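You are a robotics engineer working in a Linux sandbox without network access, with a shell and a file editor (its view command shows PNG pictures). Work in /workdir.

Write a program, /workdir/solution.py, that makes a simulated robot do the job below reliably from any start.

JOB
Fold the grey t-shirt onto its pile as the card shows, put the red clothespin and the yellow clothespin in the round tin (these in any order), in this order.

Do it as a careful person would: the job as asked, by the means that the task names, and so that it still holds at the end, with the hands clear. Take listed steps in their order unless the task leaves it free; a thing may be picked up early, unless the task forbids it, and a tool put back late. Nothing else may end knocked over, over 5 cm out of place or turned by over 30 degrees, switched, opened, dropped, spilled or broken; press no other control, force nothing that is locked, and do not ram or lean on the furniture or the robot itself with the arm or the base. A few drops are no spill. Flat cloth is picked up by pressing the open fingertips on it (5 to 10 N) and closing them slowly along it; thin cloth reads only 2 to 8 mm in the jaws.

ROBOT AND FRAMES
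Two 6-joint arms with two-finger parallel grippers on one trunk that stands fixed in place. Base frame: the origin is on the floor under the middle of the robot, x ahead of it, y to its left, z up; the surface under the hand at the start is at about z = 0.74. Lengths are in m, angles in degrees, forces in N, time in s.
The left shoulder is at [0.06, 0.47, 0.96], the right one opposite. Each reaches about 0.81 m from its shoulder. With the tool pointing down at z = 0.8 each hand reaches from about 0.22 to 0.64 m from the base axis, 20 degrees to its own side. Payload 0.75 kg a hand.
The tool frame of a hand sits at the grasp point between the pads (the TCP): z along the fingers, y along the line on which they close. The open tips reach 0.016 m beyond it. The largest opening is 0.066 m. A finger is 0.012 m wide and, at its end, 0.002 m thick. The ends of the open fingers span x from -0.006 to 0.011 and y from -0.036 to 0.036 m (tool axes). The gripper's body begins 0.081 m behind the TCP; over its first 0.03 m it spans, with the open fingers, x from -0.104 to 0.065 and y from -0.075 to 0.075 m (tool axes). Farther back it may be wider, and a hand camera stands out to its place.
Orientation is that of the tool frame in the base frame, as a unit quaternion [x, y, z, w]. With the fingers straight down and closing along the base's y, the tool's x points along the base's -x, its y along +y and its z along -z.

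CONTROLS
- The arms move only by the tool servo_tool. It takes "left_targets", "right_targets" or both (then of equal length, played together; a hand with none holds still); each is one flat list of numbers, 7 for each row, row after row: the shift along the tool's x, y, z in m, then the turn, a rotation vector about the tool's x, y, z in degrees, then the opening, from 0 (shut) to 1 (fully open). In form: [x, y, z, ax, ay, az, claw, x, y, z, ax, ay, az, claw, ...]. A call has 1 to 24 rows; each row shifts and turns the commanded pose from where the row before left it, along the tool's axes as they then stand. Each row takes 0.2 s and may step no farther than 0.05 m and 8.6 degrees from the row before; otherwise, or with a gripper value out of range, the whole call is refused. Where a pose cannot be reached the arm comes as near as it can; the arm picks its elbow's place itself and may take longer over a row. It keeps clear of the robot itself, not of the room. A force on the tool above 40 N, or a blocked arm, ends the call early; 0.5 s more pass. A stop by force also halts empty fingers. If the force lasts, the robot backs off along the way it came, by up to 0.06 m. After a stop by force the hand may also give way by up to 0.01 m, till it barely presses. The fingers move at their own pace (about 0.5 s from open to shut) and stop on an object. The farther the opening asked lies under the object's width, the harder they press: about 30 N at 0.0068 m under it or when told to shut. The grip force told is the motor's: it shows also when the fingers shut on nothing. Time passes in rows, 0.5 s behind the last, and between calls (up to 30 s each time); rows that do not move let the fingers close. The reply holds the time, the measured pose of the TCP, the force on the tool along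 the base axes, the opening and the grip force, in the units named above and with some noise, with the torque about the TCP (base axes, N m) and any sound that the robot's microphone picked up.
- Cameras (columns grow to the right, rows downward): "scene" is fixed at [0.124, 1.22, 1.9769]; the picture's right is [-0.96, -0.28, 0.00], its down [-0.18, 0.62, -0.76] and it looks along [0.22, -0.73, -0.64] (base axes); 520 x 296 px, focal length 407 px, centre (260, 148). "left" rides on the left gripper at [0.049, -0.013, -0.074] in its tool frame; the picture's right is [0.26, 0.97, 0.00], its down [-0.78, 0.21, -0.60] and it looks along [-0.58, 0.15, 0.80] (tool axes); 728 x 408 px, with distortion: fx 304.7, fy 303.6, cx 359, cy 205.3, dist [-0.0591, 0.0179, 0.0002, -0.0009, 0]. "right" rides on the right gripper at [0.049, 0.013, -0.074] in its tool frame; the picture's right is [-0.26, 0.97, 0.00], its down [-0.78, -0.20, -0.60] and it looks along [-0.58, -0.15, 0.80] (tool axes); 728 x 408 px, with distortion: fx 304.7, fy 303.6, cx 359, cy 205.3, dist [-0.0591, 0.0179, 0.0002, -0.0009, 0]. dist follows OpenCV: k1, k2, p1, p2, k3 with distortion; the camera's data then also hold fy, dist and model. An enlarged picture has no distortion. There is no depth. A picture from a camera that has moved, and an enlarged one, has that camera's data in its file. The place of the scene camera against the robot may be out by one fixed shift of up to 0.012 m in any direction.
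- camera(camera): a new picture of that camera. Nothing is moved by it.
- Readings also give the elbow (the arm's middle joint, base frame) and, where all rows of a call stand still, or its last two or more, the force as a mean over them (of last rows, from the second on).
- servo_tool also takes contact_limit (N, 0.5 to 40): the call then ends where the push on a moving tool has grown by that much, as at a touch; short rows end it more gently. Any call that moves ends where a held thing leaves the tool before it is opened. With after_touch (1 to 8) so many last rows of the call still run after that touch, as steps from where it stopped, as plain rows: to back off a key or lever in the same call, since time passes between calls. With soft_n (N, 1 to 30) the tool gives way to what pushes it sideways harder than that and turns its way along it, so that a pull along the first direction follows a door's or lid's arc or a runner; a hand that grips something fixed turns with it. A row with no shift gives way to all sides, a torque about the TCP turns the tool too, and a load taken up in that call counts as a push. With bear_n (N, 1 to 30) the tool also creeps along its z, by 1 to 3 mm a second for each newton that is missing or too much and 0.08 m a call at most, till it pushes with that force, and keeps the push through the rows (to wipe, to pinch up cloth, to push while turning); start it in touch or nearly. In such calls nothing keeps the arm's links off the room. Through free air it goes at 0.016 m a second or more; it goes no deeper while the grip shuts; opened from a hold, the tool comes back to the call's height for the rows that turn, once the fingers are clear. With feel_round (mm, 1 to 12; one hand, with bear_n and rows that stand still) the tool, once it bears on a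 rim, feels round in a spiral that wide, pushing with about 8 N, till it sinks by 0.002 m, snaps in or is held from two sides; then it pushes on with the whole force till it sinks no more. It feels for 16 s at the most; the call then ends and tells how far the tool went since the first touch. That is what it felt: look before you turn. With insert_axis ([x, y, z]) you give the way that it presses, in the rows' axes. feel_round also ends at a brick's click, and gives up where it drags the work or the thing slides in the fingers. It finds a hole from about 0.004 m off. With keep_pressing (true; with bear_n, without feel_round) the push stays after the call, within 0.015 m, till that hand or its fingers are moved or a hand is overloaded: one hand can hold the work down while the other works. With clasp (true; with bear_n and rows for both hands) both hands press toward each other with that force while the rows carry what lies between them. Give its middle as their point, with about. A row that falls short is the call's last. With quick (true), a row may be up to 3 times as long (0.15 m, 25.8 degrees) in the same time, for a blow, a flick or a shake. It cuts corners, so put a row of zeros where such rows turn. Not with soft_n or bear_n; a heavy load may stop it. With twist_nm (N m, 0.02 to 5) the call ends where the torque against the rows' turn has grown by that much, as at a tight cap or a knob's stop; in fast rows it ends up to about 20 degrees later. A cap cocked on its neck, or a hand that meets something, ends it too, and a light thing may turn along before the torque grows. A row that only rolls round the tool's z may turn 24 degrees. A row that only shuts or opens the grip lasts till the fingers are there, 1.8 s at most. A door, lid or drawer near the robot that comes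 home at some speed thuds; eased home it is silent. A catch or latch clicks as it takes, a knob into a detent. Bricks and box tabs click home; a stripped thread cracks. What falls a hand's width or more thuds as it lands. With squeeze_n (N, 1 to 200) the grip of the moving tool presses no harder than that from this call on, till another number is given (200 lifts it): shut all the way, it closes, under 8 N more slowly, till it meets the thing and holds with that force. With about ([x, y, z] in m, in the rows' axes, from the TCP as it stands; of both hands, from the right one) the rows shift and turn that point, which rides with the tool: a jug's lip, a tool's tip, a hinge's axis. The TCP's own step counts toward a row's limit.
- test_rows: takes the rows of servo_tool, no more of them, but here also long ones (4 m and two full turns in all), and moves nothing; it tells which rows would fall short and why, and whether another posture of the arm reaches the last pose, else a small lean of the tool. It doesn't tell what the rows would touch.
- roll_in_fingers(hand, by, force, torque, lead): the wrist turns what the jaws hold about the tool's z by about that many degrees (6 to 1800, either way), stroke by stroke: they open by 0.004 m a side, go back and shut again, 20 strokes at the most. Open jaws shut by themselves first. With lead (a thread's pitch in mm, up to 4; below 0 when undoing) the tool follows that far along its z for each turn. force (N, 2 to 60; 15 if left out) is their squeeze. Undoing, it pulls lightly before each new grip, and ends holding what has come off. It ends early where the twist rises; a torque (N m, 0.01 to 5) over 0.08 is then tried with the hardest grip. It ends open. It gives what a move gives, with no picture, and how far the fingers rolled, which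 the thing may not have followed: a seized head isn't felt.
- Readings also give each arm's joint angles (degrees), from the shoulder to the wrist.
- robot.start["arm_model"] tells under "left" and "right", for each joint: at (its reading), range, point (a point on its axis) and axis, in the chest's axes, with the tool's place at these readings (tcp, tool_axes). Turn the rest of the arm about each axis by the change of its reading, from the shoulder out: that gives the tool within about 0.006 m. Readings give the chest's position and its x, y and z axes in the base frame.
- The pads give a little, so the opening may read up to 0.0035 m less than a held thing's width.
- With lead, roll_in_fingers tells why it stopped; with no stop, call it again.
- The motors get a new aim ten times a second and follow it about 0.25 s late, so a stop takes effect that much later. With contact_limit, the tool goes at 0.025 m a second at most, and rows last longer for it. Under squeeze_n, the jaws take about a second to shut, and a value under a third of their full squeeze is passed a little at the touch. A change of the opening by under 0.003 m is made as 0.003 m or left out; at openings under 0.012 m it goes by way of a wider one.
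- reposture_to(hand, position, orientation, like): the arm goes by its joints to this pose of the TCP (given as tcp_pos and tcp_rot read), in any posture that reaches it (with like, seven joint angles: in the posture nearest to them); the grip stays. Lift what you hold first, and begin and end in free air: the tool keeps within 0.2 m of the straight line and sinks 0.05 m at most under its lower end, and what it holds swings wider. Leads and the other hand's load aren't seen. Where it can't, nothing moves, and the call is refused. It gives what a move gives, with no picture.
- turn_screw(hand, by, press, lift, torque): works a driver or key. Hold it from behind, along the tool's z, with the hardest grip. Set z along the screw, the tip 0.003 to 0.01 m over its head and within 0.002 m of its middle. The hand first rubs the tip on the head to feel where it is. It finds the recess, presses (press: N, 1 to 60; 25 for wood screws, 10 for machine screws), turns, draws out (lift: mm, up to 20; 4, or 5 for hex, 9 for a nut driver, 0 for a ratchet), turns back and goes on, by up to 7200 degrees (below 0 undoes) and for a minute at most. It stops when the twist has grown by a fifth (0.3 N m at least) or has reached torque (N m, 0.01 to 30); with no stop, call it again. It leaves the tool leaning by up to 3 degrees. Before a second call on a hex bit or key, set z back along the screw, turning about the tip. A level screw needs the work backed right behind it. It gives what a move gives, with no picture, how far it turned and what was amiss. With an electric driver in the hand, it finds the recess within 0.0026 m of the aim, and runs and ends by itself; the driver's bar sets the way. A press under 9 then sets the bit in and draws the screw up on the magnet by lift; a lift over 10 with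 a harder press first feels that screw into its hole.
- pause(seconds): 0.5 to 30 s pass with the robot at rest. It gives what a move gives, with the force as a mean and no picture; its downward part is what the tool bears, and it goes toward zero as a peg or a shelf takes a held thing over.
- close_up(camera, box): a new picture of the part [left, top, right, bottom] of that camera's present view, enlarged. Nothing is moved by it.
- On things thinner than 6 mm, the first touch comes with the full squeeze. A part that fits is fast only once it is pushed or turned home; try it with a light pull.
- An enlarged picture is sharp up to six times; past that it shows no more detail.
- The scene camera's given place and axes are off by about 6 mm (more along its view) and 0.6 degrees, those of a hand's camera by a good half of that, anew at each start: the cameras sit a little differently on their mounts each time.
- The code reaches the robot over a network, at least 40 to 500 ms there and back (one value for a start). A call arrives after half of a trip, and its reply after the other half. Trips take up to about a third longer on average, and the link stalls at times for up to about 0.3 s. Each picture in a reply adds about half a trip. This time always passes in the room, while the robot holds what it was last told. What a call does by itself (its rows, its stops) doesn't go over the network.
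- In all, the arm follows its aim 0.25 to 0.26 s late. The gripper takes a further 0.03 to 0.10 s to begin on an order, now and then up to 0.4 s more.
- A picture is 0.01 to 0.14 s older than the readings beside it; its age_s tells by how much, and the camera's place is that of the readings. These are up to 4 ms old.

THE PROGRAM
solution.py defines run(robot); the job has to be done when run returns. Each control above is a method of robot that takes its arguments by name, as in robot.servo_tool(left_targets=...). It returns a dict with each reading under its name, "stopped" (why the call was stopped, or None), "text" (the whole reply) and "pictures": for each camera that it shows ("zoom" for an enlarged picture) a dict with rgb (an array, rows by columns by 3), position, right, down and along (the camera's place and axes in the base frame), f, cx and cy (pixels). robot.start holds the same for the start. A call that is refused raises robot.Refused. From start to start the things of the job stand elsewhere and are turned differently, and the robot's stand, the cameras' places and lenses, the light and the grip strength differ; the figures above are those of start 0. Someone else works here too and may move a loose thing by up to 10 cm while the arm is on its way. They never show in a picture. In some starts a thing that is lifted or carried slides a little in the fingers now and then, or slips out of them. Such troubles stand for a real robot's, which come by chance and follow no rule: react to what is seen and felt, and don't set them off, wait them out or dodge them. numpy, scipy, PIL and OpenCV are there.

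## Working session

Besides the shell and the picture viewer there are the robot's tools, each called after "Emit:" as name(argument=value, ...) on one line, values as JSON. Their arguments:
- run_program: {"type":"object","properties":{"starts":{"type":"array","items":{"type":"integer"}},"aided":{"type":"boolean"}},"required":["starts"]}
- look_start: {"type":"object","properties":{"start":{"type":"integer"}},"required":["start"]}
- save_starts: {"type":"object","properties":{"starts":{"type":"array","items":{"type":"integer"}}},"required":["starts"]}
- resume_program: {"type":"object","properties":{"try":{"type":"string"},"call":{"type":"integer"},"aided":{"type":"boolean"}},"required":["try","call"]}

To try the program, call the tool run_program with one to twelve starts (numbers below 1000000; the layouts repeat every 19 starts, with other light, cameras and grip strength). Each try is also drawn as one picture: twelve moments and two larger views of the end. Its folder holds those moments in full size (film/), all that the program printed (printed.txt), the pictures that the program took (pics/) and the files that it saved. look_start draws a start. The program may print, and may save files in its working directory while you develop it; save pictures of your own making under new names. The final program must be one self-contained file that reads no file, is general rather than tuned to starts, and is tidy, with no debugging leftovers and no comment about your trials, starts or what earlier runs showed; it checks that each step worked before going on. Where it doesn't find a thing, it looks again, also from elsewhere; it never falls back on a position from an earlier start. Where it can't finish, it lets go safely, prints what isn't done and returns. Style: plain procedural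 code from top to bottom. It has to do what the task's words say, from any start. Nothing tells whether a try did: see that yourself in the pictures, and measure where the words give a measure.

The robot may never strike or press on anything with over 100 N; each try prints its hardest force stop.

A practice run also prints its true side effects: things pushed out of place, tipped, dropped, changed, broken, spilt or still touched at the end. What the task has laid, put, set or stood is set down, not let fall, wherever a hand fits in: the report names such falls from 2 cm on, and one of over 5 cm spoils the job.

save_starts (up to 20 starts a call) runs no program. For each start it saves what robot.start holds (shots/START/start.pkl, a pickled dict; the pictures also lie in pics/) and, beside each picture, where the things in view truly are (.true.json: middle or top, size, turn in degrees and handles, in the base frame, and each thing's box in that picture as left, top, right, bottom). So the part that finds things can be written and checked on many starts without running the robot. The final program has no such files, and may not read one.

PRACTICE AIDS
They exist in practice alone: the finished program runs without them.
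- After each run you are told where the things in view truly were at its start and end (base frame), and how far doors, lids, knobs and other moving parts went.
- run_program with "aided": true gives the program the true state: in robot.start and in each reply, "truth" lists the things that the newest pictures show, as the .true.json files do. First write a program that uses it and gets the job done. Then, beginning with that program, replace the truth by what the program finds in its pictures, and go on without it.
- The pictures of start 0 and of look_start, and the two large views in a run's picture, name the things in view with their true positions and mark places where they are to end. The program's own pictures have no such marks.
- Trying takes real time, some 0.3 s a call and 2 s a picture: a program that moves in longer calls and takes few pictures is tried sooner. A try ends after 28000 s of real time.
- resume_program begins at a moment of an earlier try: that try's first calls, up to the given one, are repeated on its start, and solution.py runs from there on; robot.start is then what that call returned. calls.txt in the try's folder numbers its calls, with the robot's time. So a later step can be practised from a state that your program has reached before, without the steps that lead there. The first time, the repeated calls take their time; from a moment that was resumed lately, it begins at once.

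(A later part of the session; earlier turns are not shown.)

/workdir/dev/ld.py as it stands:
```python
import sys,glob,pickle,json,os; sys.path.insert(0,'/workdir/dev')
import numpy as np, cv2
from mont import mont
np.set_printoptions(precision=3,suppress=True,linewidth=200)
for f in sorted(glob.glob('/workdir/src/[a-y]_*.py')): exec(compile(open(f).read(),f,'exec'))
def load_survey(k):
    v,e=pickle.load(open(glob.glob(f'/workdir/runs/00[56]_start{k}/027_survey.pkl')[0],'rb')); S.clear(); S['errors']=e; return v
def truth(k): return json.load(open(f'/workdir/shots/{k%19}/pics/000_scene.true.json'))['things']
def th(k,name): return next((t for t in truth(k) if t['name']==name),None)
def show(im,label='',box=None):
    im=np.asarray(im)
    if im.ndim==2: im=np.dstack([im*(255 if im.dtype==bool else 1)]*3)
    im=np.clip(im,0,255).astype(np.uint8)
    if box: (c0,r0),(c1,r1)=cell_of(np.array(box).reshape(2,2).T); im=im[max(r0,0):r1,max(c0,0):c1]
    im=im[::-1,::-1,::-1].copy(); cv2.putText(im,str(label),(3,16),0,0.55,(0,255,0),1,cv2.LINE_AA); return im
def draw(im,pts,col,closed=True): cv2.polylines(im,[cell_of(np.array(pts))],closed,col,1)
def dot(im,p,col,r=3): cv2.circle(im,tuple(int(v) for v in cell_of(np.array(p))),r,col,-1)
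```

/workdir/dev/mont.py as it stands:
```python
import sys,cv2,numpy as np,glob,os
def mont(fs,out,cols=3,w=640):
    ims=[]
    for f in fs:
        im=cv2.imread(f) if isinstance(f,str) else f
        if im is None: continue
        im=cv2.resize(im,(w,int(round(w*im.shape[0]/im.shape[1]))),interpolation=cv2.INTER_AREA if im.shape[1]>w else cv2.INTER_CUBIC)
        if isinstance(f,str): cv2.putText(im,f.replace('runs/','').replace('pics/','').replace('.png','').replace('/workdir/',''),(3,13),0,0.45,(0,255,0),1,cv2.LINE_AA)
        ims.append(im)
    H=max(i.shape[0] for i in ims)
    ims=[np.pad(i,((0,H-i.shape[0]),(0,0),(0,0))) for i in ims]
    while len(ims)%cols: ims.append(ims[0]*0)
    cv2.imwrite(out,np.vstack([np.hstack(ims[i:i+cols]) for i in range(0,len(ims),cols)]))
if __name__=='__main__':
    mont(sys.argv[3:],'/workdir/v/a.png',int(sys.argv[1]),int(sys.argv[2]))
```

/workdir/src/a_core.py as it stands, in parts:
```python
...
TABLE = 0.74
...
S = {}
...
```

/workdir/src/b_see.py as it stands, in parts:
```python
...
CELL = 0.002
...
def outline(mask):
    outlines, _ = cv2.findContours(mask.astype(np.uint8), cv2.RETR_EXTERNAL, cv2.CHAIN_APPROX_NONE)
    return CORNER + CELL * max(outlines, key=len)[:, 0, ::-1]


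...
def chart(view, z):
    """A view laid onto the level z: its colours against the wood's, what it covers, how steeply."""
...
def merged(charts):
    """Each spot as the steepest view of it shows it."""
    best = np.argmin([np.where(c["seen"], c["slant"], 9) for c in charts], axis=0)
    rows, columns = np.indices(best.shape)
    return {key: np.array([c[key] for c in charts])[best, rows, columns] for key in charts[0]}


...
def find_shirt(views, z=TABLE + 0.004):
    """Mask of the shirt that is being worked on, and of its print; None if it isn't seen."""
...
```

```bash
cd /workdir; for k in 11 6 0; do echo == $k; cut -c1-330 runs/007_start$k/notes.txt; done
```

```text
== 11
#30 t=31 real=79 missing [] {'tin': (array([0.682, 0.164]), 0.0), 'red': (array([0.4093, 0.0707]), 98.737994076552), 'yellow': (array([0.3111, 0.0344]), -59.85899985062799)} 0.28200000000000014 0.40000000000000113 [0.394 0.04 ]
#65 t=116 real=181 parked {'tin': (array([0.6893, 0.3347]), 0.0), 'red': (array([ 0.3415, -0.3607]), 85.84139710996116), 'yellow': (array([ 0.3356, -0.741 ]), -60.42762257167476)}
#65 t=116 real=181 variant 0.4 5.0 -0.01
#68 t=120 real=187 heap hemA hemB slvB slvA [[0.584, -0.3, 0.746], [0.6, -0.249, 0.742], [0.65, -0.297, 0.741], [0.602, -0.123, 0.747]] neck [0.665, -0.22, 0.742] open 0.2 top 0.82
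#70 t=130 real=236 pinch True {'width': 0.4, 'force': 5.0} real 49 [('right', array([ 0.6053, -0.146 ]), 158, 'lean', 18, 'op', 0.003, 'tips', array([ 0.6049, -0.1443,  0.7655]))]
#74 t=139 real=311 dragged hemA hemB slvB slvA [[0.525, -0.228, 0.745], [0.536, -0.183, 0.742], [0.622, -0.236, 0.741], [0.402, 0.087, 0.742]] neck [0.565, -0.074, 0.742] open 0.37 top 0.802
#76 t=146 real=378 pinch True {'width': 0.4, 'force': 5.0} real 67 [('left', array([0.4118, 0.0663]), 27, 'lean', 2, 'op', 0.0029, 'tips', array([0.4061, 0.0704, 0.7609]))]
#78 t=150 real=434 hang hemA hemB slvB slvA [[0.48, 0.0, 1.004], [0.375, -0.071, 0.83], [0.453, -0.027, 0.871], [0.429, -0.061, 1.32]] neck [0.396, -0.05, 1.109] open 0.12 top 1.36
#80 t=154 real=472 tail hemA hemB slvB slvA [[0.44, 0.246, 0.742], [0.327, 0.011, 0.742], [0.464, 0.084, 0.741], [0.388, 0.346, 1.043]] neck [0.398, 0.262, 0.793] open 0.25 top 1.051
#82 t=171 real=593 STOP servo_tool stopped in row 12 (right hand): the held thing left the tool; the commanded pose is now the measured one t: 170.8 left_tcp_pos: [0.3936, 0.3237, 1.0576] left_tcp_rot: [0.529, 0.847, -0.041, 0.002] left_force: [0.6, -0.8, -0.4] left_wrist_torque: [0.15, 0.01, 0.0] l sition: [-0.0001, -0.0, 0.960
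#82 t=171 real=593 pinch False {'width': 0.4, 'force': 5.0} real 121 [('right', array([0.3795, 0.024 ]), -179, 'lean', 2, 'op', 0.0, 'tips', array([0.3764, 0.0216, 0.7639]))]
#84 t=177 real=643 pinch True {'width': 0.65, 'force': 7.0} real 50 [('right', array([0.3795, 0.024 ]), -179, 'lean', 2, 'op', 0.0032, 'tips', array([0.3752, 0.0193, 0.7634]))]
#87 t=184 real=785 diag laid hemA hemB slvB slvA [[0.393, -0.051, 0.743], [0.242, -0.273, 0.8], [0.52, -0.148, 0.746], [0.254, 0.295, 0.825]] neck [0.444, 0.121, 0.742] open 0.56 top 0.841
#91 t=193 real=1004 diag hemA hemB slvB slvA [[0.393, -0.052, 0.743], [0.288, -0.268, 0.742], [0.52, -0.148, 0.745], [0.309, 0.265, 0.75]] neck [0.442, 0.121, 0.742] open 0.5 top 0.775
#93 t=197 real=1090 diag2 hemA hemB slvB slvA [[0.393, -0.052, 0.743], [0.288, -0.268, 0.742], [0.52, -0.148, 0.745], [0.309, 0.265, 0.75]] neck [0.442, 0.121, 0.742] open 0.5 top 0.775
#95 t=208 real=1349 pinch True {'width': 0.4, 'force': 5.0} real 259 [('left', array([0.4689, 0.071 ]), 120, 'lean', 1, 'op', 0.003, 'tips', array([0.4691, 0.0724, 0.7604]))]
#95 t=208 real=1349 hold 0.3601493384550923 65.71311906224685
#98 t=216 real=1500 lay1 laid hemA hemB slvB slvA [[0.506, -0.156, 0.742], [0.278, -0.152, 0.797], [0.439, 0.122, 0.752], [0.503, 0.236, 0.744]] neck [0.27, 0.224, 0.783] open 0.56 top 0.83
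#104 t=227 real=1544 lay1 hemA hemB slvB slvA [[0.507, -0.156, 0.742], [0.285, -0.159, 0.75], [0.441, 0.122, 0.751], [0.503, 0.236, 0.744]] neck [0.265, 0.228, 0.738] open 0.55 top 0.784
#106 t=236 real=1583 pinch True {'width': 0.4, 'force': 5.0} real 39 [('left', array([0.5007, 0.2145]), 89, 'lean', 1, 'op', 0.0034, 'tips', array([0.4974, 0.2145, 0.7631])), ('right', array([ 0.4973, -0.1374]), 89, 'lean', 1, 'op', 0.0021, 'tips', array([ 0.4904, -0.1392,  0.7618]))]
#106 t=236 real=1583 hold 0.35191135936980517 89.45753213324181
#109 t=243 real=1641 lay2 laid hemA hemB slvB slvA [[0.292, -0.148, 0.806], [0.488, -0.161, 0.742], [0.67, 0.1, 0.741], [0.283, 0.219, 0.813]] neck [0.46, 0.271, 0.742] open 0.81 top 0.826
#114 t=251 real=1671 lay2 hemA hemB slvB slvA [[0.314, -0.151, 0.742], [0.488, -0.161, 0.742], [0.67, 0.1, 0.741], [0.324, 0.234, 0.75]] neck [0.461, 0.271, 0.742] open 0.8 top 0.769
== 6
#30 t=32 real=79 missing [] {'tin': (array([0.457, 0.114]), 0.0), 'red': (array([0.2682, 0.3181]), -11.08931255299499), 'yellow': (array([0.3365, 0.0741]), 92.29560071500977)} 0.1980000000000001 0.4920000000000012 [0.37 0.04]
#62 t=96 real=157 parked {'tin': (array([0.637, 0.42 ]), 0.0), 'red': (array([0.3097, 0.4397]), -11.202780132688233), 'yellow': (array([0.4502, 0.4399]), 91.5796056416608)}
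#62 t=96 real=157 variant 0.4 3.0 0.0
#65 t=100 real=164 heap hemA hemB slvB slvA [[0.419, -0.229, 0.746], [0.441, -0.18, 0.742], [0.485, -0.233, 0.741], [0.455, -0.055, 0.747]] neck [0.508, -0.158, 0.742] open 0.2 top 0.82
#68 t=118 real=232 pinch True {'width': 0.4, 'force': 3.0} real 65 [('left', array([ 0.45  , -0.0799]), 25, 'lean', 25, 'op', 0.0035, 'tips', array([ 0.4473, -0.0785,  0.7556]))]
#70 t=122 real=278 hang hemA hemB slvB slvA [[0.438, -0.087, 0.945], [0.393, -0.073, 0.783], [0.474, -0.115, 0.831], [0.426, -0.055, 1.32]] neck [0.453, -0.002, 1.079] open 0.14 top 1.337
#72 t=125 real=328 tail hemA hemB slvB slvA [[0.447, 0.145, 0.753], [0.408, 0.003, 0.742], [0.46, 0.046, 0.741], [0.398, 0.346, 1.053]] neck [0.407, 0.284, 0.777] open 0.26 top 1.067
#74 t=137 real=454 STOP servo_tool stopped in row 12 (right hand): the held thing left the tool; the commanded pose is now the measured one t: 137.1 left_tcp_pos: [0.3959, 0.3229, 1.0623] left_tcp_rot: [0.51, 0.859, -0.047, 0.011] left_force: [-2.3, 1.0, -2.2] left_wrist_torque: [-0.08, 0.02, 0.01]  position: [0.0001, 0.0, 0.960
#74 t=137 real=454 pinch False {'width': 0.4, 'force': 3.0} real 127 [('right', array([ 0.395, -0.006]), -177, 'lean', 1, 'op', 0.0, 'tips', array([ 0.3921, -0.0079,  0.7628]))]
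#76 t=147 real=549 pinch True {'width': 0.65, 'force': 7.0} real 95 [('right', array([ 0.395, -0.006]), -177, 'lean', 1, 'op', 0.0066, 'tips', array([ 0.391 , -0.0132,  0.7591]))]
#78 t=154 real=622 STOP servo_tool None t: 154.1 left_tcp_pos: [0.1871, 0.2794, 0.8517] left_tcp_rot: [0.481, 0.876, -0.029, 0.004] left_force: [1.3, -3.1, 6.5] left_wrist_torque: [0.21, 0.09, -0.07]  bout the tool's z of: [170.0, 0.0] right joints allow a turn about the tool's z of: [10.0, -140.0] chest position: [0.0001, 0.0, 
#79 t=154 real=625 diag laid hemA hemB slvB slvA [[0.342, -0.045, 0.742], [0.183, -0.256, 0.813], [0.398, -0.168, 0.747], [0.19, 0.3, 0.838]] neck [0.342, 0.104, 0.742] open 0.46 top 0.852
#83 t=164 real=772 diag hemA hemB slvB slvA [[0.345, -0.064, 0.742], [0.229, -0.27, 0.749], [0.406, -0.186, 0.746], [0.219, 0.23, 0.752]] neck [0.332, 0.082, 0.742] open 0.39 top 0.79
#85 t=168 real=889 diag2 hemA hemB slvB slvA [[0.345, -0.064, 0.742], [0.229, -0.27, 0.749], [0.406, -0.186, 0.746], [0.219, 0.23, 0.752]] neck [0.332, 0.082, 0.742] open 0.39 top 0.79
#87 t=180 real=1170 pinch True {'width': 0.4, 'force': 3.0} real 280 [('left', array([0.3524, 0.0301]), 117, 'lean', 3, 'op', 0.0043, 'tips', array([0.346 , 0.0386, 0.7479]))]
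#87 t=180 real=1170 hold 0.3199117569718794 68.62612810157658
#89 t=188 real=1316 STOP servo_tool None t: 187.8 left_tcp_pos: [0.194, 0.2038, 0.8344] left_tcp_rot: [-0.47, 0.882, -0.006, -0.03] left_force: [2.4, -1.3, 4.4] left_wrist_torque: [0.26, 0.18, 0.07] le about the tool's z of: [290.0, -60.0] right joints allow a turn about the tool's z of: [10.0, 0.0] chest position: [0.0001, 0.0,
#90 t=188 real=1320 lay1 laid hemA hemB slvB slvA [[0.46, -0.131, 0.742], [0.196, -0.132, 0.798], [0.361, 0.108, 0.753], [0.435, 0.247, 0.741]] neck [0.175, 0.21, 0.772] open 0.55 top 0.833
#96 t=208 real=1501 lay1 hemA hemB slvB slvA [[0.46, -0.131, 0.742], [0.226, -0.135, 0.751], [0.362, 0.108, 0.752], [0.435, 0.247, 0.741]] neck [0.185, 0.209, 0.75] open 0.55 top 0.784
#99 t=220 real=1539 pinch True {'width': 0.4, 'force': 3.0} real 39 [('left', array([0.4199, 0.227 ]), 4, 'lean', 2, 'op', 0.0023, 'tips', array([0.4144, 0.2313, 0.7565])), ('right', array([ 0.4422, -0.1145]), -176, 'lean', 2, 'op', 0.0023, 'tips', array([ 0.4359, -0.119 ,  0.7531]))]
#99 t=220 real=1539 hold 0.34221306667315937 93.73496827831953
#101 t=227 real=1595 STOP servo_tool None t: 226.9 left_tcp_pos: [0.1919, 0.206, 0.8293] left_tcp_rot: [0.657, 0.754, -0.029, -0.008] left_force: [1.4, -1.5, 4.4] left_wrist_torque: [0.24, 0.14, 0.05] l urn about the tool's z of: [30.0, 0.0] right joints allow a turn about the tool's z of: [0.0, 0.0] chest position: [0.0001, 0.0
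#102 t=227 real=1597 lay2 laid hemA hemB slvB slvA [[0.198, -0.142, 0.795], [0.437, -0.115, 0.76], [0.577, 0.054, 0.741], [0.196, 0.226, 0.809]] neck [0.428, 0.187, 0.742] open 0.67 top 0.821
#108 t=237 real=1629 lay2 hemA hemB slvB slvA [[0.232, -0.146, 0.743], [0.437, -0.115, 0.761], [0.577, 0.054, 0.741], [0.227, 0.238, 0.755]] neck [0.428, 0.187, 0.742] open 0.67 top 0.775
== 0
#30 t=28 real=77 missing [] {'tin': (array([0.5587, 0.3013]), 0.0), 'red': (array([0.3902, 0.0919]), -108.14881523789676), 'yellow': (array([0.4845, 0.138 ]), -85.09383693519963)} 0.23000000000000012 0.5520000000000013 [0.37 0.04]
#63 t=94 real=159 parked {'tin': (array([0.652, 0.421]), 0.0), 'red': (array([0.3402, 0.4506]), -108.54260493765192), 'yellow': (array([0.4487, 0.4488]), -86.01944787746902)}
#63 t=94 real=159 variant 0.55 5.0 0.0
#66 t=97 real=165 heap hemA hemB slvB slvA [[0.459, -0.032, 0.746], [0.501, 0.002, 0.742], [0.515, -0.066, 0.741], [0.571, 0.105, 0.747]] neck [0.57, -0.011, 0.742] open 0.2 top 0.82
#69 t=114 real=231 pinch True {'width': 0.55, 'force': 5.0} real 62 [('left', array([0.5518, 0.0896]), 8, 'lean', 14, 'op', 0.0046, 'tips', array([0.5456, 0.0883, 0.7608]))]
#71 t=118 real=279 hang hemA hemB slvB slvA [[0.454, -0.077, 0.982], [0.441, -0.021, 0.824], [0.529, -0.103, 0.868], [0.438, -0.06, 1.336]] neck [0.476, -0.059, 1.1] open 0.12 top 1.359
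#73 t=122 real=329 tail hemA hemB slvB slvA [[0.417, 0.183, 0.749], [0.452, 0.059, 0.742], [0.516, 0.027, 0.741], [0.402, 0.345, 1.043]] neck [0.449, 0.273, 0.786] open 0.29 top 1.063
#75 t=127 real=400 pinch True {'width': 0.55, 'force': 5.0} real 71 [('right', array([0.4823, 0.038 ]), 139, 'lean', 20, 'op', 0.0032, 'tips', array([0.4793, 0.0342, 0.7623]))]
#78 t=134 real=482 diag laid hemA hemB slvB slvA [[0.465, 0.16, 0.742], [0.457, -0.172, 0.744], [0.222, -0.272, 0.799], [0.215, 0.292, 0.82]] neck [0.249, 0.005, 0.756] open 0.55 top 0.844
#83 t=145 real=614 diag hemA hemB slvB slvA [[0.441, 0.154, 0.742], [0.463, -0.178, 0.744], [0.262, -0.271, 0.741], [0.286, 0.211, 0.741]] neck [0.247, -0.039, 0.745] open 0.5 top 0.778
#85 t=149 real=667 diag2 hemA hemB slvB slvA [[0.441, 0.154, 0.742], [0.463, -0.178, 0.744], [0.262, -0.271, 0.741], [0.286, 0.211, 0.741]] neck [0.247, -0.039, 0.745] open 0.5 top 0.778
#87 t=161 real=1057 pinch True {'width': 0.55, 'force': 5.0} real 390 [('left', array([0.4304, 0.1253]), -32, 'lean', 1, 'op', 0.0029, 'tips', array([0.4248, 0.1286, 0.7625]))]
#87 t=161 real=1057 hold 0.4147268757711661 67.23934800064418
#90 t=169 real=1276 lay1 laid hemA hemB slvB slvA [[0.223, 0.276, 0.82], [0.441, 0.073, 0.772], [0.242, -0.185, 0.81], [0.529, 0.149, 0.741]] neck [0.366, -0.004, 0.742] open 0.41 top 0.832
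#96 t=183 real=1437 lay1 hemA hemB slvB slvA [[0.276, 0.276, 0.745], [0.444, 0.07, 0.768], [0.303, -0.174, 0.755], [0.529, 0.149, 0.741]] neck [0.367, -0.003, 0.743] open 0.41 top 0.781
#99 t=194 real=1497 pinch True {'width': 0.55, 'force': 5.0} real 60 [('left', array([0.5039, 0.145 ]), -25, 'lean', 2, 'op', 0.0017, 'tips', array([0.5138, 0.1712, 0.76  ])), ('right', array([ 0.4217, -0.0332]), 155, 'lean', 2, 'op', 0.0023, 'tips', array([ 0.4254, -0.0482,  0.757 ]))]
#99 t=194 real=1497 hold 0.19629045893839142 65.24869877523906
#101 t=198 real=1527 lay2 laid hemA hemB slvB slvA [[0.577, 0.116, 0.825], [0.621, 0.046, 0.75], [0.723, -0.085, 0.904], [0.671, 0.119, 1.213]] neck [0.695, -0.029, 1.139] open 0.15 top 1.226
#107 t=215 real=1599 lay2 hemA hemB slvB slvA [[0.598, 0.152, 0.742], [0.614, 0.038, 0.744], [0.581, -0.113, 0.771], [0.295, 0.144, 0.753]] neck [0.356, -0.044, 0.762] open 0.57 top 0.785
```

```bash
cd /workdir; cat > dev/sheet.py <<'E'
"""sheet.py run tags starts : charts of kept views"""
exec(open('/workdir/dev/ld.py').read())
def load(run,k,tag,n=0):
    fs=sorted(glob.glob(f'/workdir/runs/{run}_start{k}/*_{tag}.pkl'))
    if len(fs)<=n: return None
    V,s=pickle.load(open(fs[n],'rb')); S.clear(); S.update(s); return V
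def tile(run,k,tag,n=0,box=(.14,.74,-.36,.40),gain=1.6):
    V=load(run,k,tag,n)
    if V is None: return np.zeros((int((box[1]-box[0])/CELL),int((box[3]-box[2])/CELL),3),np.uint8)
    sh=find_shirt(V); c=merged([chart(v,TABLE+.004) for v in V]); im=np.ascontiguousarray(255*(c['rgb']/255)**(1/gain)*c['seen'][...,None])
    if sh: draw(im,outline(sh['mask']),(0,255,255))
    t=[t for t in S.get('truth',[]) if t['name']=='grey t-shirt']
    if t and 'own_corners' in t[0]:
        for p,col in zip(t[0]['own_corners']+[t[0]['neck']],[(255,0,0),(0,0,255),(0,200,255),(255,120,0),(0,255,0)]): dot(im,p[:2],col)
    return show(im,f'{k} {tag}',box)
if __name__=='__main__':
    run,tags,ks=sys.argv[1],sys.argv[2].split(','),sys.argv[3].split(',')
    w=int(sys.argv[4]) if len(sys.argv)>4 else 380
    mont([tile(run,k,t) for k in ks for t in tags],'/workdir/v/a.png',len(tags) if len(tags)>2 else 4,w)
E
python3 dev/sheet.py 007 tail,diag,diag2,lay1,lay2 11,6,7,0,4
```

```text
(no output)
```

View /workdir/v/a.png

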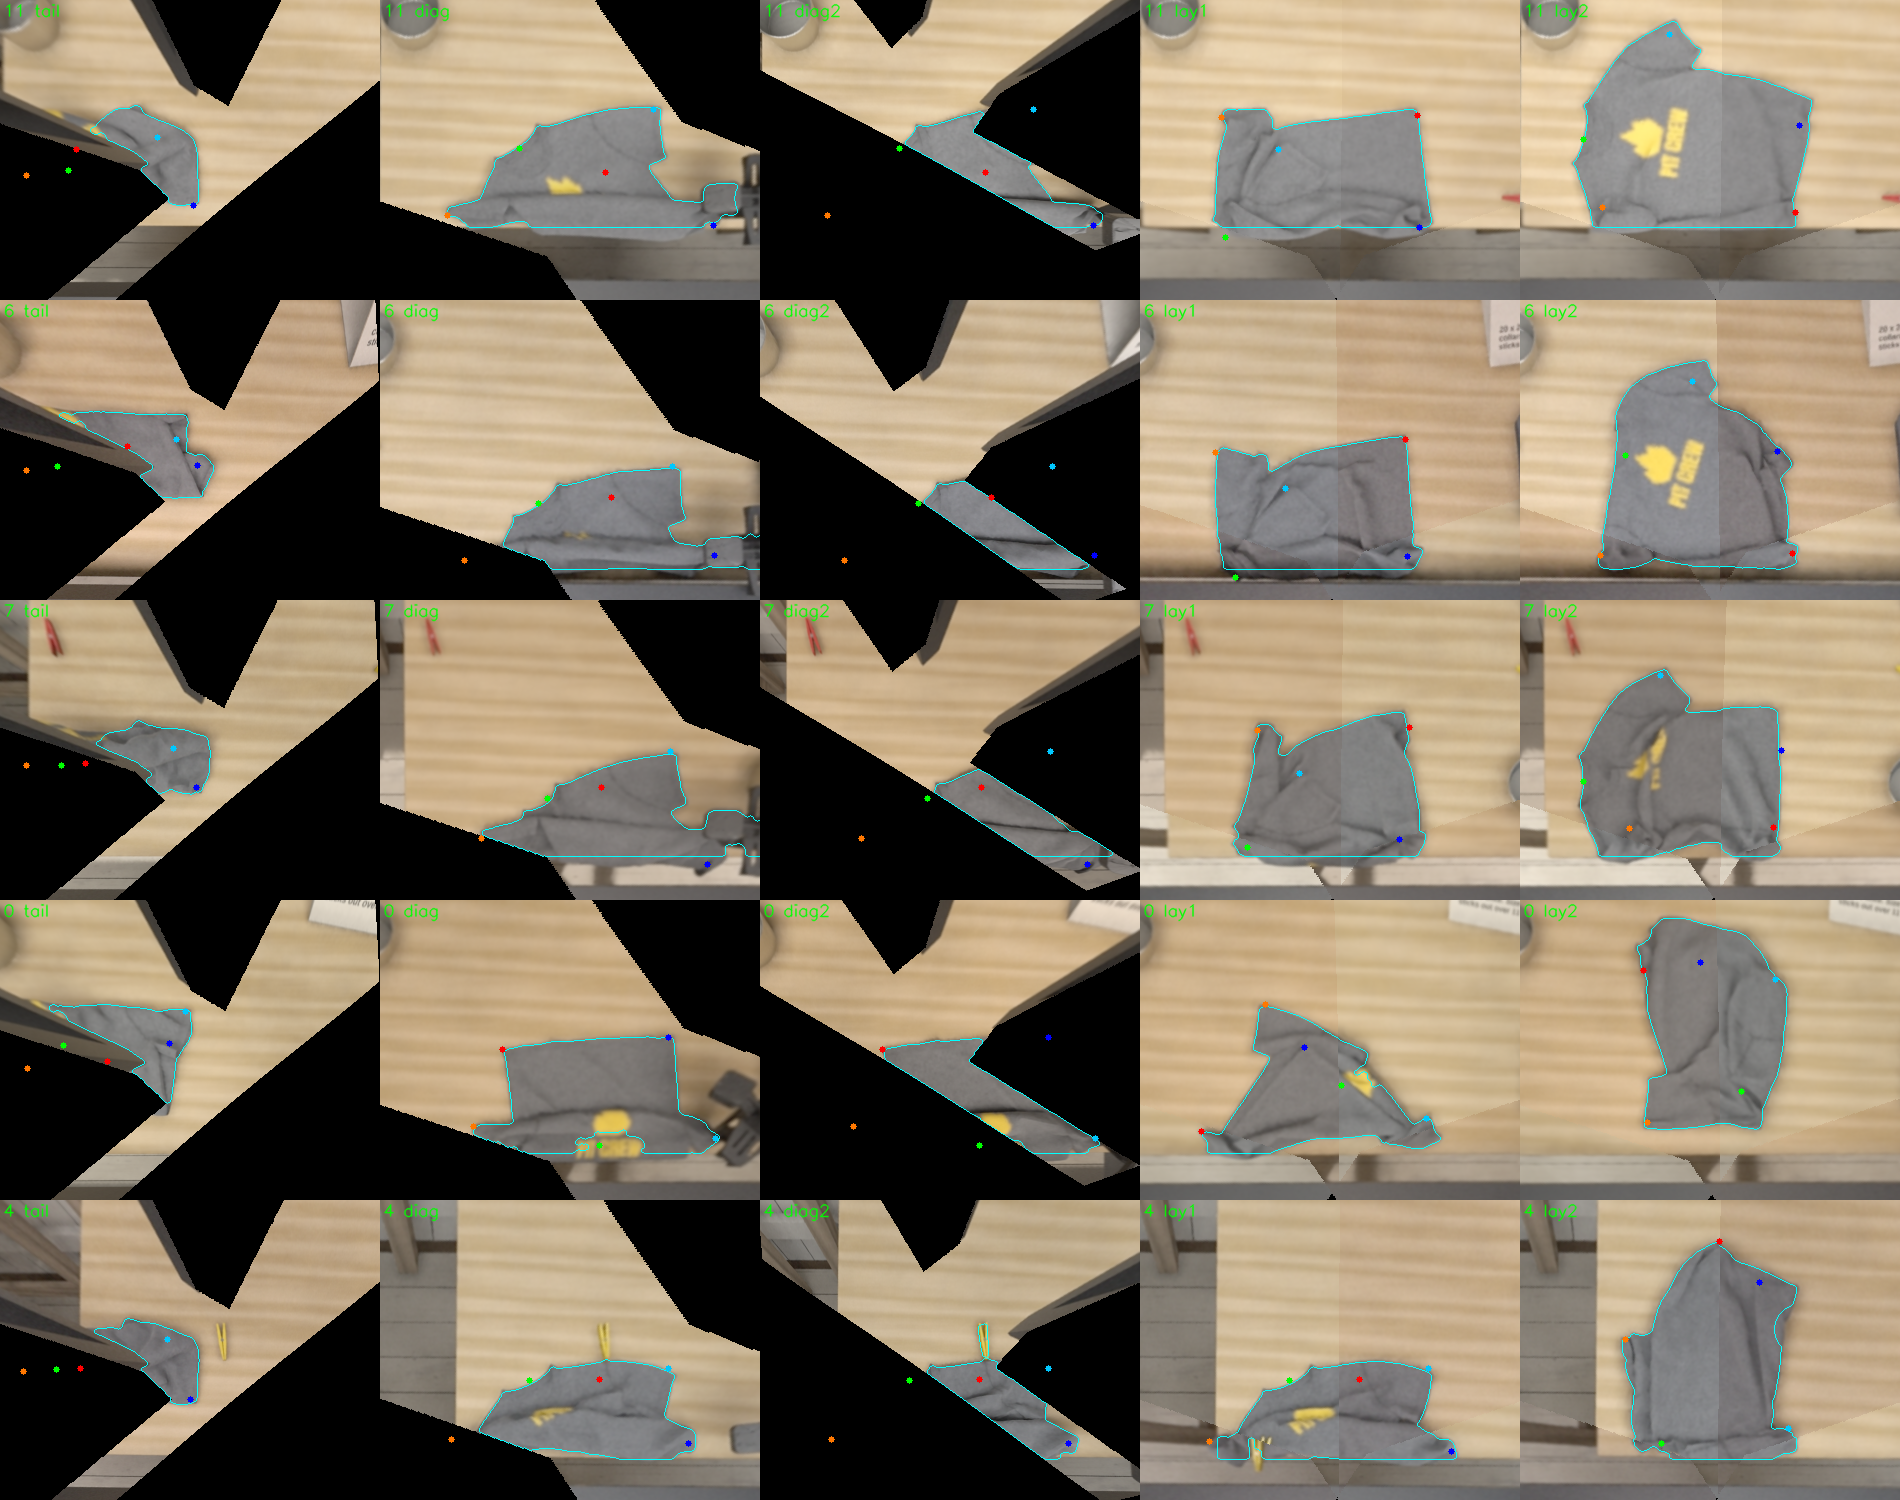

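```bash
cd /workdir; for k in 1 2 10 5 3 4 7; do echo == $k; grep -v "hemA" runs/007_start$k/notes.txt | cut -c1-250 | sed 's/left_tcp_pos.*//; s/array//g'; done; python3 - <<'E'
import pickle
L=pickle.load(open('/workdir/runs/007_start6/log.pkl','rb'))
for n,a,r,t in L:
    if 'out of reach' in r.get('text',''):
        print([l for l in r['text'].split('\n') if 'reach' in l])
E
```

```text
== 1
#30 t=26 real=64 missing [] {'tin': (([0.549, 0.168]), 0.0), 'red': (([0.3593, 0.0848]), -85.74588673135753), 'yellow': (([0.2604, 0.1541]), -33.751250747159105)} 0.18600000000000008 0.39600000000000113 [0.37 0.04]
#73 t=118 real=179 parked {'tin': (([0.671, 0.324]), 0.0), 'red': (([ 0.3909, -0.4116]), 83.56054935120434), 'yellow': (([ 0.2798, -0.4063]), -44.12270156486864)}
#73 t=118 real=179 variant 0.55 5.0 0.015
#78 t=134 real=256 pinch True {'width': 0.55, 'force': 5.0} real 71 [('right', ([ 0.5057, -0.1436]), 169, 'lean', 2, 'op', 0.0029, 'tips', ([ 0.5007, -0.1461,  0.7587]))]
#84 t=154 real=468 pinch True {'width': 0.55, 'force': 5.0} real 86 [('left', ([0.4093, 0.0683]), 9, 'lean', 2, 'op', 0.0034, 'tips', ([0.4037, 0.0716, 0.7604]))]
#90 t=172 real=790 pinch True {'width': 0.55, 'force': 5.0} real 232 [('right', ([0.4394, 0.0235]), 172, 'lean', 11, 'op', 0.0067, 'tips', ([0.4351, 0.0229, 0.7653]))]
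#92 t=179 real=993 STOP servo_tool None t: 179.2 
#94 t=180 real=1017 STOP servo_tool None t: 180.0 
#99 t=193 real=1309 pinch False {'width': 0.55, 'force': 5.0} real 0 [('left', ([ 0.6388, -0.4099]), 9, 'lean', 1, 'op', 0.0386, 'tips', ([0.3741, 0.1029, 1.06  ]))]
#99 t=193 real=1309 Traceback (most recent call last):
  File "solution.py", line 971, in run
    unfold(startno())
    ~~~~~~^^^^^^^^^^^
  File "solution.py", line 945, in unfold
    take({"left": (g, inward + 90, 90)})
    ~~~~^^^^^^^^^^^^^^^^^^^^^^^^^^^^^^^^
  File "solution.py", line 915, in take
    if pinch(grips, width=w, force=f): return True
       ~~~~~^^^^^^^^^^^^^^^^^^^^^^^^^
  File "solution.py", line 906, in pinch
    ok = _pinch(grips, **k)
  File "solution.py", line 826, in pinch
    move(level(0.12), level(0.04), level(0.022))
    ~~~~^^^^^^^^^^^^^^^^^^^^^^^^^^^^^^^^^^^^^^^^
  File "solution.py", line 225, in move
    for batch in np._split(rows, -(-len(rows) // 24)):
                 ~~~~~~~~~~~~~~^^^^^^^^^^^^^^^^^^^^^^^^^^^
    raise ValueError('number sections must be larger than 0.') from None
ValueError: number sections must be larger than 0.

== 2
#30 t=32 real=78 missing [] {'tin': (([0.389, 0.24 ]), 0.0), 'red': (([0.2453, 0.1575]), -82.32303308140573), 'yellow': (([ 0.37  , -0.0153]), 38.5150677461973)} 0.18400000000000008 0.40000000000000113 [0.37 0.04]
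#36 t=56 real=101 STOP servo_tool None t: 55.6 
#64 t=99 real=164 STOP servo_tool None t: 99.0 
#69 t=106 real=172 STOP servo_tool None t: 106.1 
#70 t=107 real=173 STOP servo_tool None t: 107.0 
#75 t=114 real=181 STOP servo_tool None t: 114.0 
#76 t=115 real=182 STOP servo_tool None t: 114.9 
#81 t=122 real=191 STOP servo_tool None t: 121.8 
#82 t=123 real=191 STOP servo_tool None t: 122.7 
#87 t=130 real=201 STOP servo_tool None t: 129.9 
#88 t=131 real=202 STOP servo_tool None t: 130.7 
#116 t=180 real=273 parked {'tin': (([0.673, 0.322]), 0.0), 'red': (([0.2206, 0.0764]), -81.95120734115997), 'yellow': (([ 0.3724, -0.4081]), 39.0532908985636)}
#116 t=180 real=273 variant 0.4 5.0 -0.01
#121 t=196 real=403 pinch True {'width': 0.4, 'force': 5.0} real 125 [('right', ([ 0.5325, -0.1558]), 154, 'lean', 2, 'op', 0.0036, 'tips', ([ 0.5253, -0.1596,  0.7514]))]
#127 t=217 real=551 pinch True {'width': 0.4, 'force': 5.0} real 81 [('left', ([0.4088, 0.0702]), 7, 'lean', 2, 'op', 0.0039, 'tips', ([0.401 , 0.0772, 0.7511]))]
#133 t=236 real=842 pinch True {'width': 0.4, 'force': 5.0} real 218 [('right', ([0.3693, 0.014 ]), -178, 'lean', 2, 'op', 0.0022, 'tips', ([0.3641, 0.0074, 0.7555]))]
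#135 t=242 real=1010 STOP servo_tool None t: 242.3 
#145 t=270 real=1518 STOP servo_tool stopped in row 12 (left hand): the held thing left the tool; the commanded pose is now the measured one t: 270.5 
#145 t=270 real=1518 pinch False {'width': 0.4, 'force': 5.0} real 165 [('left', ([ 0.3388, -0.0239]), 105, 'lean', 3, 'op', 0.0, 'tips', ([ 0.3343, -0.0126,  0.7504]))]
#147 t=277 real=1575 pinch True {'width': 0.65, 'force': 7.0} real 56 [('left', ([ 0.3388, -0.0239]), 105, 'lean', 1, 'op', 0.004, 'tips', ([ 0.3342, -0.0189,  0.7638]))]
#147 t=277 real=1575 hold 0.2701321040713663 63.957250519652554
#149 t=285 real=1633 STOP servo_tool None t: 285.2 
#156 t=300 real=1692 pinch False {'width': 0.4, 'force': 5.0} real 0 [('left', ([0.5019, 0.1589]), 132, 'lean', 47, 'op', 0.064, 'tips', ([0.233 , 0.2036, 1.3537])), ('right', ([0.4951, 0.1542]), -178, 'lean', 47, 'op', 0.064, 'tips', 
#156 t=300 real=1692 Traceback (most recent call last):
  File "solution.py", line 971, in run
    unfold(startno())
    ~~~~~~^^^^^^^^^^^
  File "solution.py", line 957, in unfold
    take({"left": (a, c, 20), "right": (b, c, 20)})
    ~~~~^^^^^^^^^^^^^^^^^^^^^^^^^^^^^^^^^^^^^^^^^^^
  File "solution.py", line 915, in take
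    if pinch(grips, width=w, force=f): return True
       ~~~~~^^^^^^^^^^^^^^^^^^^^^^^^^
  File "solution.py", line 906, in pinch
    ok = _pinch(grips, **k)
  File "solution.py", line 826, in pinch
    move(level(0.12), level(0.04), level(0.022))
    ~~~~^^^^^^^^^^^^^^^^^^^^^^^^^^^^^^^^^^^^^^^^
  File "solution.py", line 225, in move
    for batch in np._split(rows, -(-len(rows) // 24)):
                 ~~~~~~~~~~~~~~^^^^^^^^^^^^^^^^^^^^^^^^^^^
    raise ValueError('number sections must be larger than 0.') from None
ValueError: number sections must be larger than 0.

== 10
#30 t=34 real=75 missing [] {'tin': (([0.525, 0.03 ]), 0.0), 'red': (([ 0.3935, -0.0655]), 29.994581025009357), 'yellow': (([0.2747, 0.0274]), 35.08653103129272)} 0.1920000000000001 0.29400000000000104 [0.37 0.04]
#63 t=118 real=170 STOP servo_tool None t: 117.9 
#69 t=130 real=183 STOP servo_tool None t: 129.9 
#75 t=138 real=192 STOP servo_tool None t: 138.3 
#81 t=147 real=203 STOP servo_tool None t: 146.8 
#87 t=155 real=212 STOP servo_tool None t: 155.4 
#93 t=164 real=221 STOP servo_tool None t: 163.8 
#94 t=166 real=223 parked {'tin': (([ 0.26 , -0.317]), 0.0), 'red': (([ 0.5482, -0.4982]), 31.915017190839386), 'yellow': (([ 0.6586, -0.3483]), -8.864768609037545)}
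#94 t=166 real=223 variant 0.4 5.0 0.015
#99 t=185 real=357 pinch True {'width': 0.4, 'force': 5.0} real 124 [('right', ([ 0.4617, -0.2371]), 163, 'lean', 2, 'op', 0.0036, 'tips', ([ 0.4535, -0.2406,  0.7596]))]
#105 t=203 real=496 pinch True {'width': 0.4, 'force': 5.0} real 50 [('left', ([ 0.4644, -0.1103]), 32, 'lean', 37, 'op', 0.004, 'tips', ([ 0.4577, -0.1063,  0.7542]))]
#111 t=216 real=602 STOP servo_tool stopped in row 4 (right hand): the force on the tool passed its limit at 40 N (the readings are from after the stop); the commanded pose is now the measured one t: 215.6 
#111 t=216 real=602 pinch True {'width': 0.4, 'force': 5.0} real 30 [('right', ([0.5731, 0.0279]), 129, 'lean', 45, 'op', 0.0256, 'tips', ([0.5699, 0.0275, 0.7426]))]
#119 t=240 real=924 pinch False {'width': 0.4, 'force': 5.0} real 0 [('left', ([ 0.6701, -0.4598]), 32, 'lean', 3, 'op', 0.0393, 'tips', ([0.3757, 0.1025, 1.0743]))]
#119 t=240 real=924 Traceback (most recent call last):
  File "solution.py", line 971, in run
    unfold(startno())
    ~~~~~~^^^^^^^^^^^
  File "solution.py", line 945, in unfold
    take({"left": (g, inward + 90, 90)})
    ~~~~^^^^^^^^^^^^^^^^^^^^^^^^^^^^^^^^
  File "solution.py", line 915, in take
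    if pinch(grips, width=w, force=f): return True
       ~~~~~^^^^^^^^^^^^^^^^^^^^^^^^^
  File "solution.py", line 906, in pinch
    ok = _pinch(grips, **k)
  File "solution.py", line 826, in pinch
    move(level(0.12), level(0.04), level(0.022))
    ~~~~^^^^^^^^^^^^^^^^^^^^^^^^^^^^^^^^^^^^^^^^
  File "solution.py", line 225, in move
    for batch in np._split(rows, -(-len(rows) // 24)):
                 ~~~~~~~~~~~~~~^^^^^^^^^^^^^^^^^^^^^^^^^^^
    raise ValueError('number sections must be larger than 0.') from None
ValueError: number sections must be larger than 0.

== 5
#30 t=34 real=70 missing [] {'tin': (([0.544, 0.054]), 0.0), 'red': (([0.3029, 0.1682]), 112.92326018046906), 'yellow': (([0.2884, 0.0609]), 93.43390507053718)} 0.18800000000000008 0.30000000000000104 [0.37 0.04]
#87 t=173 real=239 parked {'tin': (([ 0.676, -0.374]), 0.0), 'red': (([ 0.5294, -0.4237]), 104.47645819442418), 'yellow': (([ 0.2425, -0.8202]), 93.55159812365355)}
#87 t=173 real=239 variant 0.55 3.0 -0.01
#93 t=188 real=327 STOP servo_tool stopped in row 8 (right hand): the held thing left the tool; the commanded pose is now the measured one t: 188.3 
#93 t=188 real=327 pinch True {'width': 0.55, 'force': 3.0} real 79 [('right', ([ 0.3459, -0.226 ]), 180, 'lean', 2, 'op', 0.0073, 'tips', ([ 0.3479, -0.2261,  0.7421]))]
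#99 t=206 real=471 pinch True {'width': 0.55, 'force': 3.0} real 42 [('left', ([0.4103, 0.0664]), 11, 'lean', 2, 'op', 0.0034, 'tips', ([0.4036, 0.0702, 0.7622]))]
#105 t=226 real=727 pinch True {'width': 0.55, 'force': 3.0} real 163 [('right', ([0.3562, 0.0236]), 169, 'lean', 2, 'op', 0.0025, 'tips', ([0.352 , 0.0182, 0.7566]))]
#107 t=233 real=952 STOP servo_tool None t: 232.7 
#116 t=259 real=1461 pinch True {'width': 0.55, 'force': 3.0} real 183 [('left', ([ 0.3142, -0.0513]), 99, 'lean', 2, 'op', 0.0067, 'tips', ([ 0.3118, -0.04  ,  0.7454]))]
#116 t=259 real=1461 hold 0.23362679505225745 67.51903268557801
#118 t=267 real=1525 STOP servo_tool None t: 267.3 
#120 t=269 real=1540 STOP servo_tool None t: 268.8 
#127 t=303 real=1727 pinch True {'width': 0.55, 'force': 3.0} real 83 [('left', ([0.4535, 0.186 ]), 45, 'lean', 2, 'op', 0.0067, 'tips', ([0.447 , 0.1867, 0.759 ])), ('right', ([0.3428, 0.0765]), -155, 'lean', 15, 'op', 0.0032, 'tips',
#127 t=303 real=1727 hold 0.15569085175358022 44.68671650692095
#129 t=311 real=1772 STOP servo_tool None t: 310.6 
== 3
#30 t=29 real=77 missing [] {'tin': (([ 0.526, -0.005]), 0.0), 'red': (([ 0.3693, -0.0795]), -33.916669677252024), 'yellow': (([0.5122, 0.1344]), -6.646904968182334)} 0.23200000000000012 0.3520000000000011 [0.37 0.04]
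#65 t=116 real=182 parked {'tin': (([ 0.319, -0.4  ]), 0.0), 'red': (([ 0.2822, -0.8407]), -33.929714941525404), 'yellow': (([0.6695, 0.2979]), 7.243248725942425)}
#65 t=116 real=182 variant 0.4 5.0 0.0
#70 t=129 real=229 pinch True {'width': 0.4, 'force': 5.0} real 41 [('right', ([ 0.5911, -0.2221]), 156, 'lean', 2, 'op', 0.003, 'tips', ([ 0.5862, -0.2236,  0.7619]))]
#76 t=145 real=371 pinch True {'width': 0.4, 'force': 5.0} real 60 [('left', ([0.4156, 0.0707]), 15, 'lean', 2, 'op', 0.0035, 'tips', ([0.41  , 0.0755, 0.7603]))]
#82 t=164 real=579 STOP servo_tool stopped in row 12 (right hand): the held thing left the tool; the commanded pose is now the measured one t: 164.1 
#82 t=164 real=579 pinch False {'width': 0.4, 'force': 5.0} real 116 [('right', ([0.3933, 0.0058]), 171, 'lean', 1, 'op', 0.0, 'tips', ([0.3912, 0.0013, 0.7649]))]
#84 t=170 real=634 pinch True {'width': 0.65, 'force': 7.0} real 55 [('right', ([0.3933, 0.0058]), 171, 'lean', 1, 'op', 0.0051, 'tips', ([0.3905, 0.0032, 0.7661]))]
#95 t=202 real=1350 pinch True {'width': 0.4, 'force': 5.0} real 236 [('left', ([0.3512, 0.0111]), -18, 'lean', 2, 'op', 0.0024, 'tips', ([0.3482, 0.015 , 0.7607]))]
#95 t=202 real=1350 hold 0.2798241245319506 73.70329130466452
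#106 t=229 real=1565 pinch True {'width': 0.4, 'force': 5.0} real 47 [('left', ([0.4846, 0.1312]), 87, 'lean', 2, 'op', 0.0032, 'tips', ([0.4795, 0.1316, 0.7617])), ('right', ([ 0.473 , -0.0642]), 87, 'lean', 1, 'op', 0.0016, 'tips', a
#106 t=229 real=1565 hold 0.1957272562427286 86.6148235888134
== 4
#30 t=32 real=68 missing [] {'tin': (([0.521, 0.016]), 0.0), 'red': (([0.3461, 0.1154]), -101.92544518835403), 'yellow': (([ 0.4123, -0.1176]), 6.802270280193261)} 0.2180000000000001 0.246000000000001 [ 0.37  -0.004]
#112 t=192 real=259 parked {'tin': (([ 0.387, -0.457]), 0.0), 'red': (([ 0.5804, -0.5374]), -105.04519491874981), 'yellow': (([ 0.48, -0.16]), 6.753733418551633)}
#112 t=192 real=259 variant 0.55 3.0 0.015
#117 t=210 real=413 pinch True {'width': 0.55, 'force': 3.0} real 148 [('right', ([ 0.5384, -0.2073]), 165, 'lean', 2, 'op', 0.0027, 'tips', ([ 0.5319, -0.2108,  0.7561]))]
#123 t=227 real=552 pinch True {'width': 0.55, 'force': 3.0} real 35 [('left', ([0.4112, 0.0686]), 14, 'lean', 2, 'op', 0.0034, 'tips', ([0.4045, 0.0727, 0.7609]))]
#129 t=246 real=853 pinch True {'width': 0.55, 'force': 3.0} real 224 [('right', ([0.4181, 0.0219]), -175, 'lean', 8, 'op', 0.0051, 'tips', ([0.4181, 0.0192, 0.7643]))]
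#131 t=254 real=1052 STOP servo_tool stopped in row 13 (right hand): the held thing left the tool; the commanded pose is now the measured one t: 253.6 
#140 t=278 real=1220 pinch True {'width': 0.55, 'force': 3.0} real 16 [('left', ([ 0.4683, -0.0479]), 40, 'lean', 21, 'op', 0.0143, 'tips', ([ 0.47  , -0.0496,  0.7758]))]
#140 t=278 real=1220 hold 0.3257680154855202 50.93773370754674
#151 t=313 real=1445 pinch True {'width': 0.55, 'force': 3.0} real 73 [('left', ([0.3734, 0.0847]), 3, 'lean', 1, 'op', 0.002, 'tips', ([0.3729, 0.0851, 0.7691])), ('right', ([ 0.3847, -0.1592]), -177, 'lean', 1, 'op', 0.0031, 'tips', 
#151 t=313 real=1445 hold 0.24415936030111457 92.64891178899151
== 7
#30 t=30 real=68 missing [] {'tin': (([ 0.521, -0.008]), 0.0), 'red': (([0.5188, 0.102 ]), 32.05681717606973), 'yellow': (([0.3859, 0.0854]), 56.12981910048321)} 0.22400000000000012 0.3500000000000011 [0.37 0.04]
#80 t=136 real=199 parked {'tin': (([ 0.364, -0.391]), 0.0), 'red': (([0.6679, 0.2959]), 16.090272254045207), 'yellow': (([ 0.5927, -0.3864]), -111.03574532860856)}
#80 t=136 real=199 variant 0.4 3.0 0.015
#85 t=149 real=257 pinch True {'width': 0.4, 'force': 3.0} real 52 [('right', ([ 0.52  , -0.1036]), 169, 'lean', 2, 'op', 0.0026, 'tips', ([ 0.5124, -0.1059,  0.7559]))]
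#91 t=170 real=433 pinch True {'width': 0.4, 'force': 3.0} real 77 [('left', ([0.4126, 0.0685]), 12, 'lean', 2, 'op', 0.0036, 'tips', ([0.4071, 0.0729, 0.7591]))]
#97 t=184 real=555 STOP servo_tool stopped in row 8 (right hand): the held thing left the tool; the commanded pose is now the measured one t: 183.7 
#97 t=184 real=555 pinch True {'width': 0.4, 'force': 3.0} real 48 [('right', ([ 0.4246, -0.    ]), 174, 'lean', 4, 'op', 0.0051, 'tips', ([0.4261, 0.0021, 0.7407]))]
#108 t=210 real=1091 pinch True {'width': 0.4, 'force': 3.0} real 186 [('left', ([0.3611, 0.0209]), -30, 'lean', 1, 'op', 0.0023, 'tips', ([0.3625, 0.0242, 0.7641]))]
#108 t=210 real=1091 hold 0.29587646860158906 71.23661773093701
#119 t=242 real=1449 pinch True {'width': 0.4, 'force': 3.0} real 61 [('left', ([0.4683, 0.1509]), 95, 'lean', 1, 'op', 0.0034, 'tips', ([0.4687, 0.1518, 0.766 ])), ('right', ([ 0.4914, -0.1133]), 95, 'lean', 1, 'op', 0.0021, 'tips', a
#119 t=242 real=1449 hold 0.2652549001033891 94.98342399956303
["left hand out of reach, approached as far as the arm can: row 13 (row 13: the arm would meet the robot's body; short by 0.012 m and 0.0 degrees)", "right hand out of reach, approached as far as the arm can: row 13 (row 13: the arm would meet the robot's body; short by 0.008 m and 0.0 degrees)"]
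["left hand out of reach, approached as far as the arm can: row 15 (row 15: the arm would meet the robot's body; short by 0.01 m and 1.0 degrees)", "right hand out of reach, approached as far as the arm can: row 15 (row 15: the arm would meet the robot's body; short by 0.007 m and 1.0 degrees)"]
["left hand out of reach, approached as far as the arm can: row 15 (row 15: the arm would meet the robot's body; short by 0.006 m and 1.0 degrees)", "right hand out of reach, approached as far as the arm can: row 15 (row 15: the arm would meet the robot's body; short by 0.004 m and 0.0 degrees)"]
```

```bash
cd /workdir; python3 dev/sheet.py 007 dragged,tail,diag,lay1,lay2 1,2,3,5,10 340
```

```text
(no output)
```

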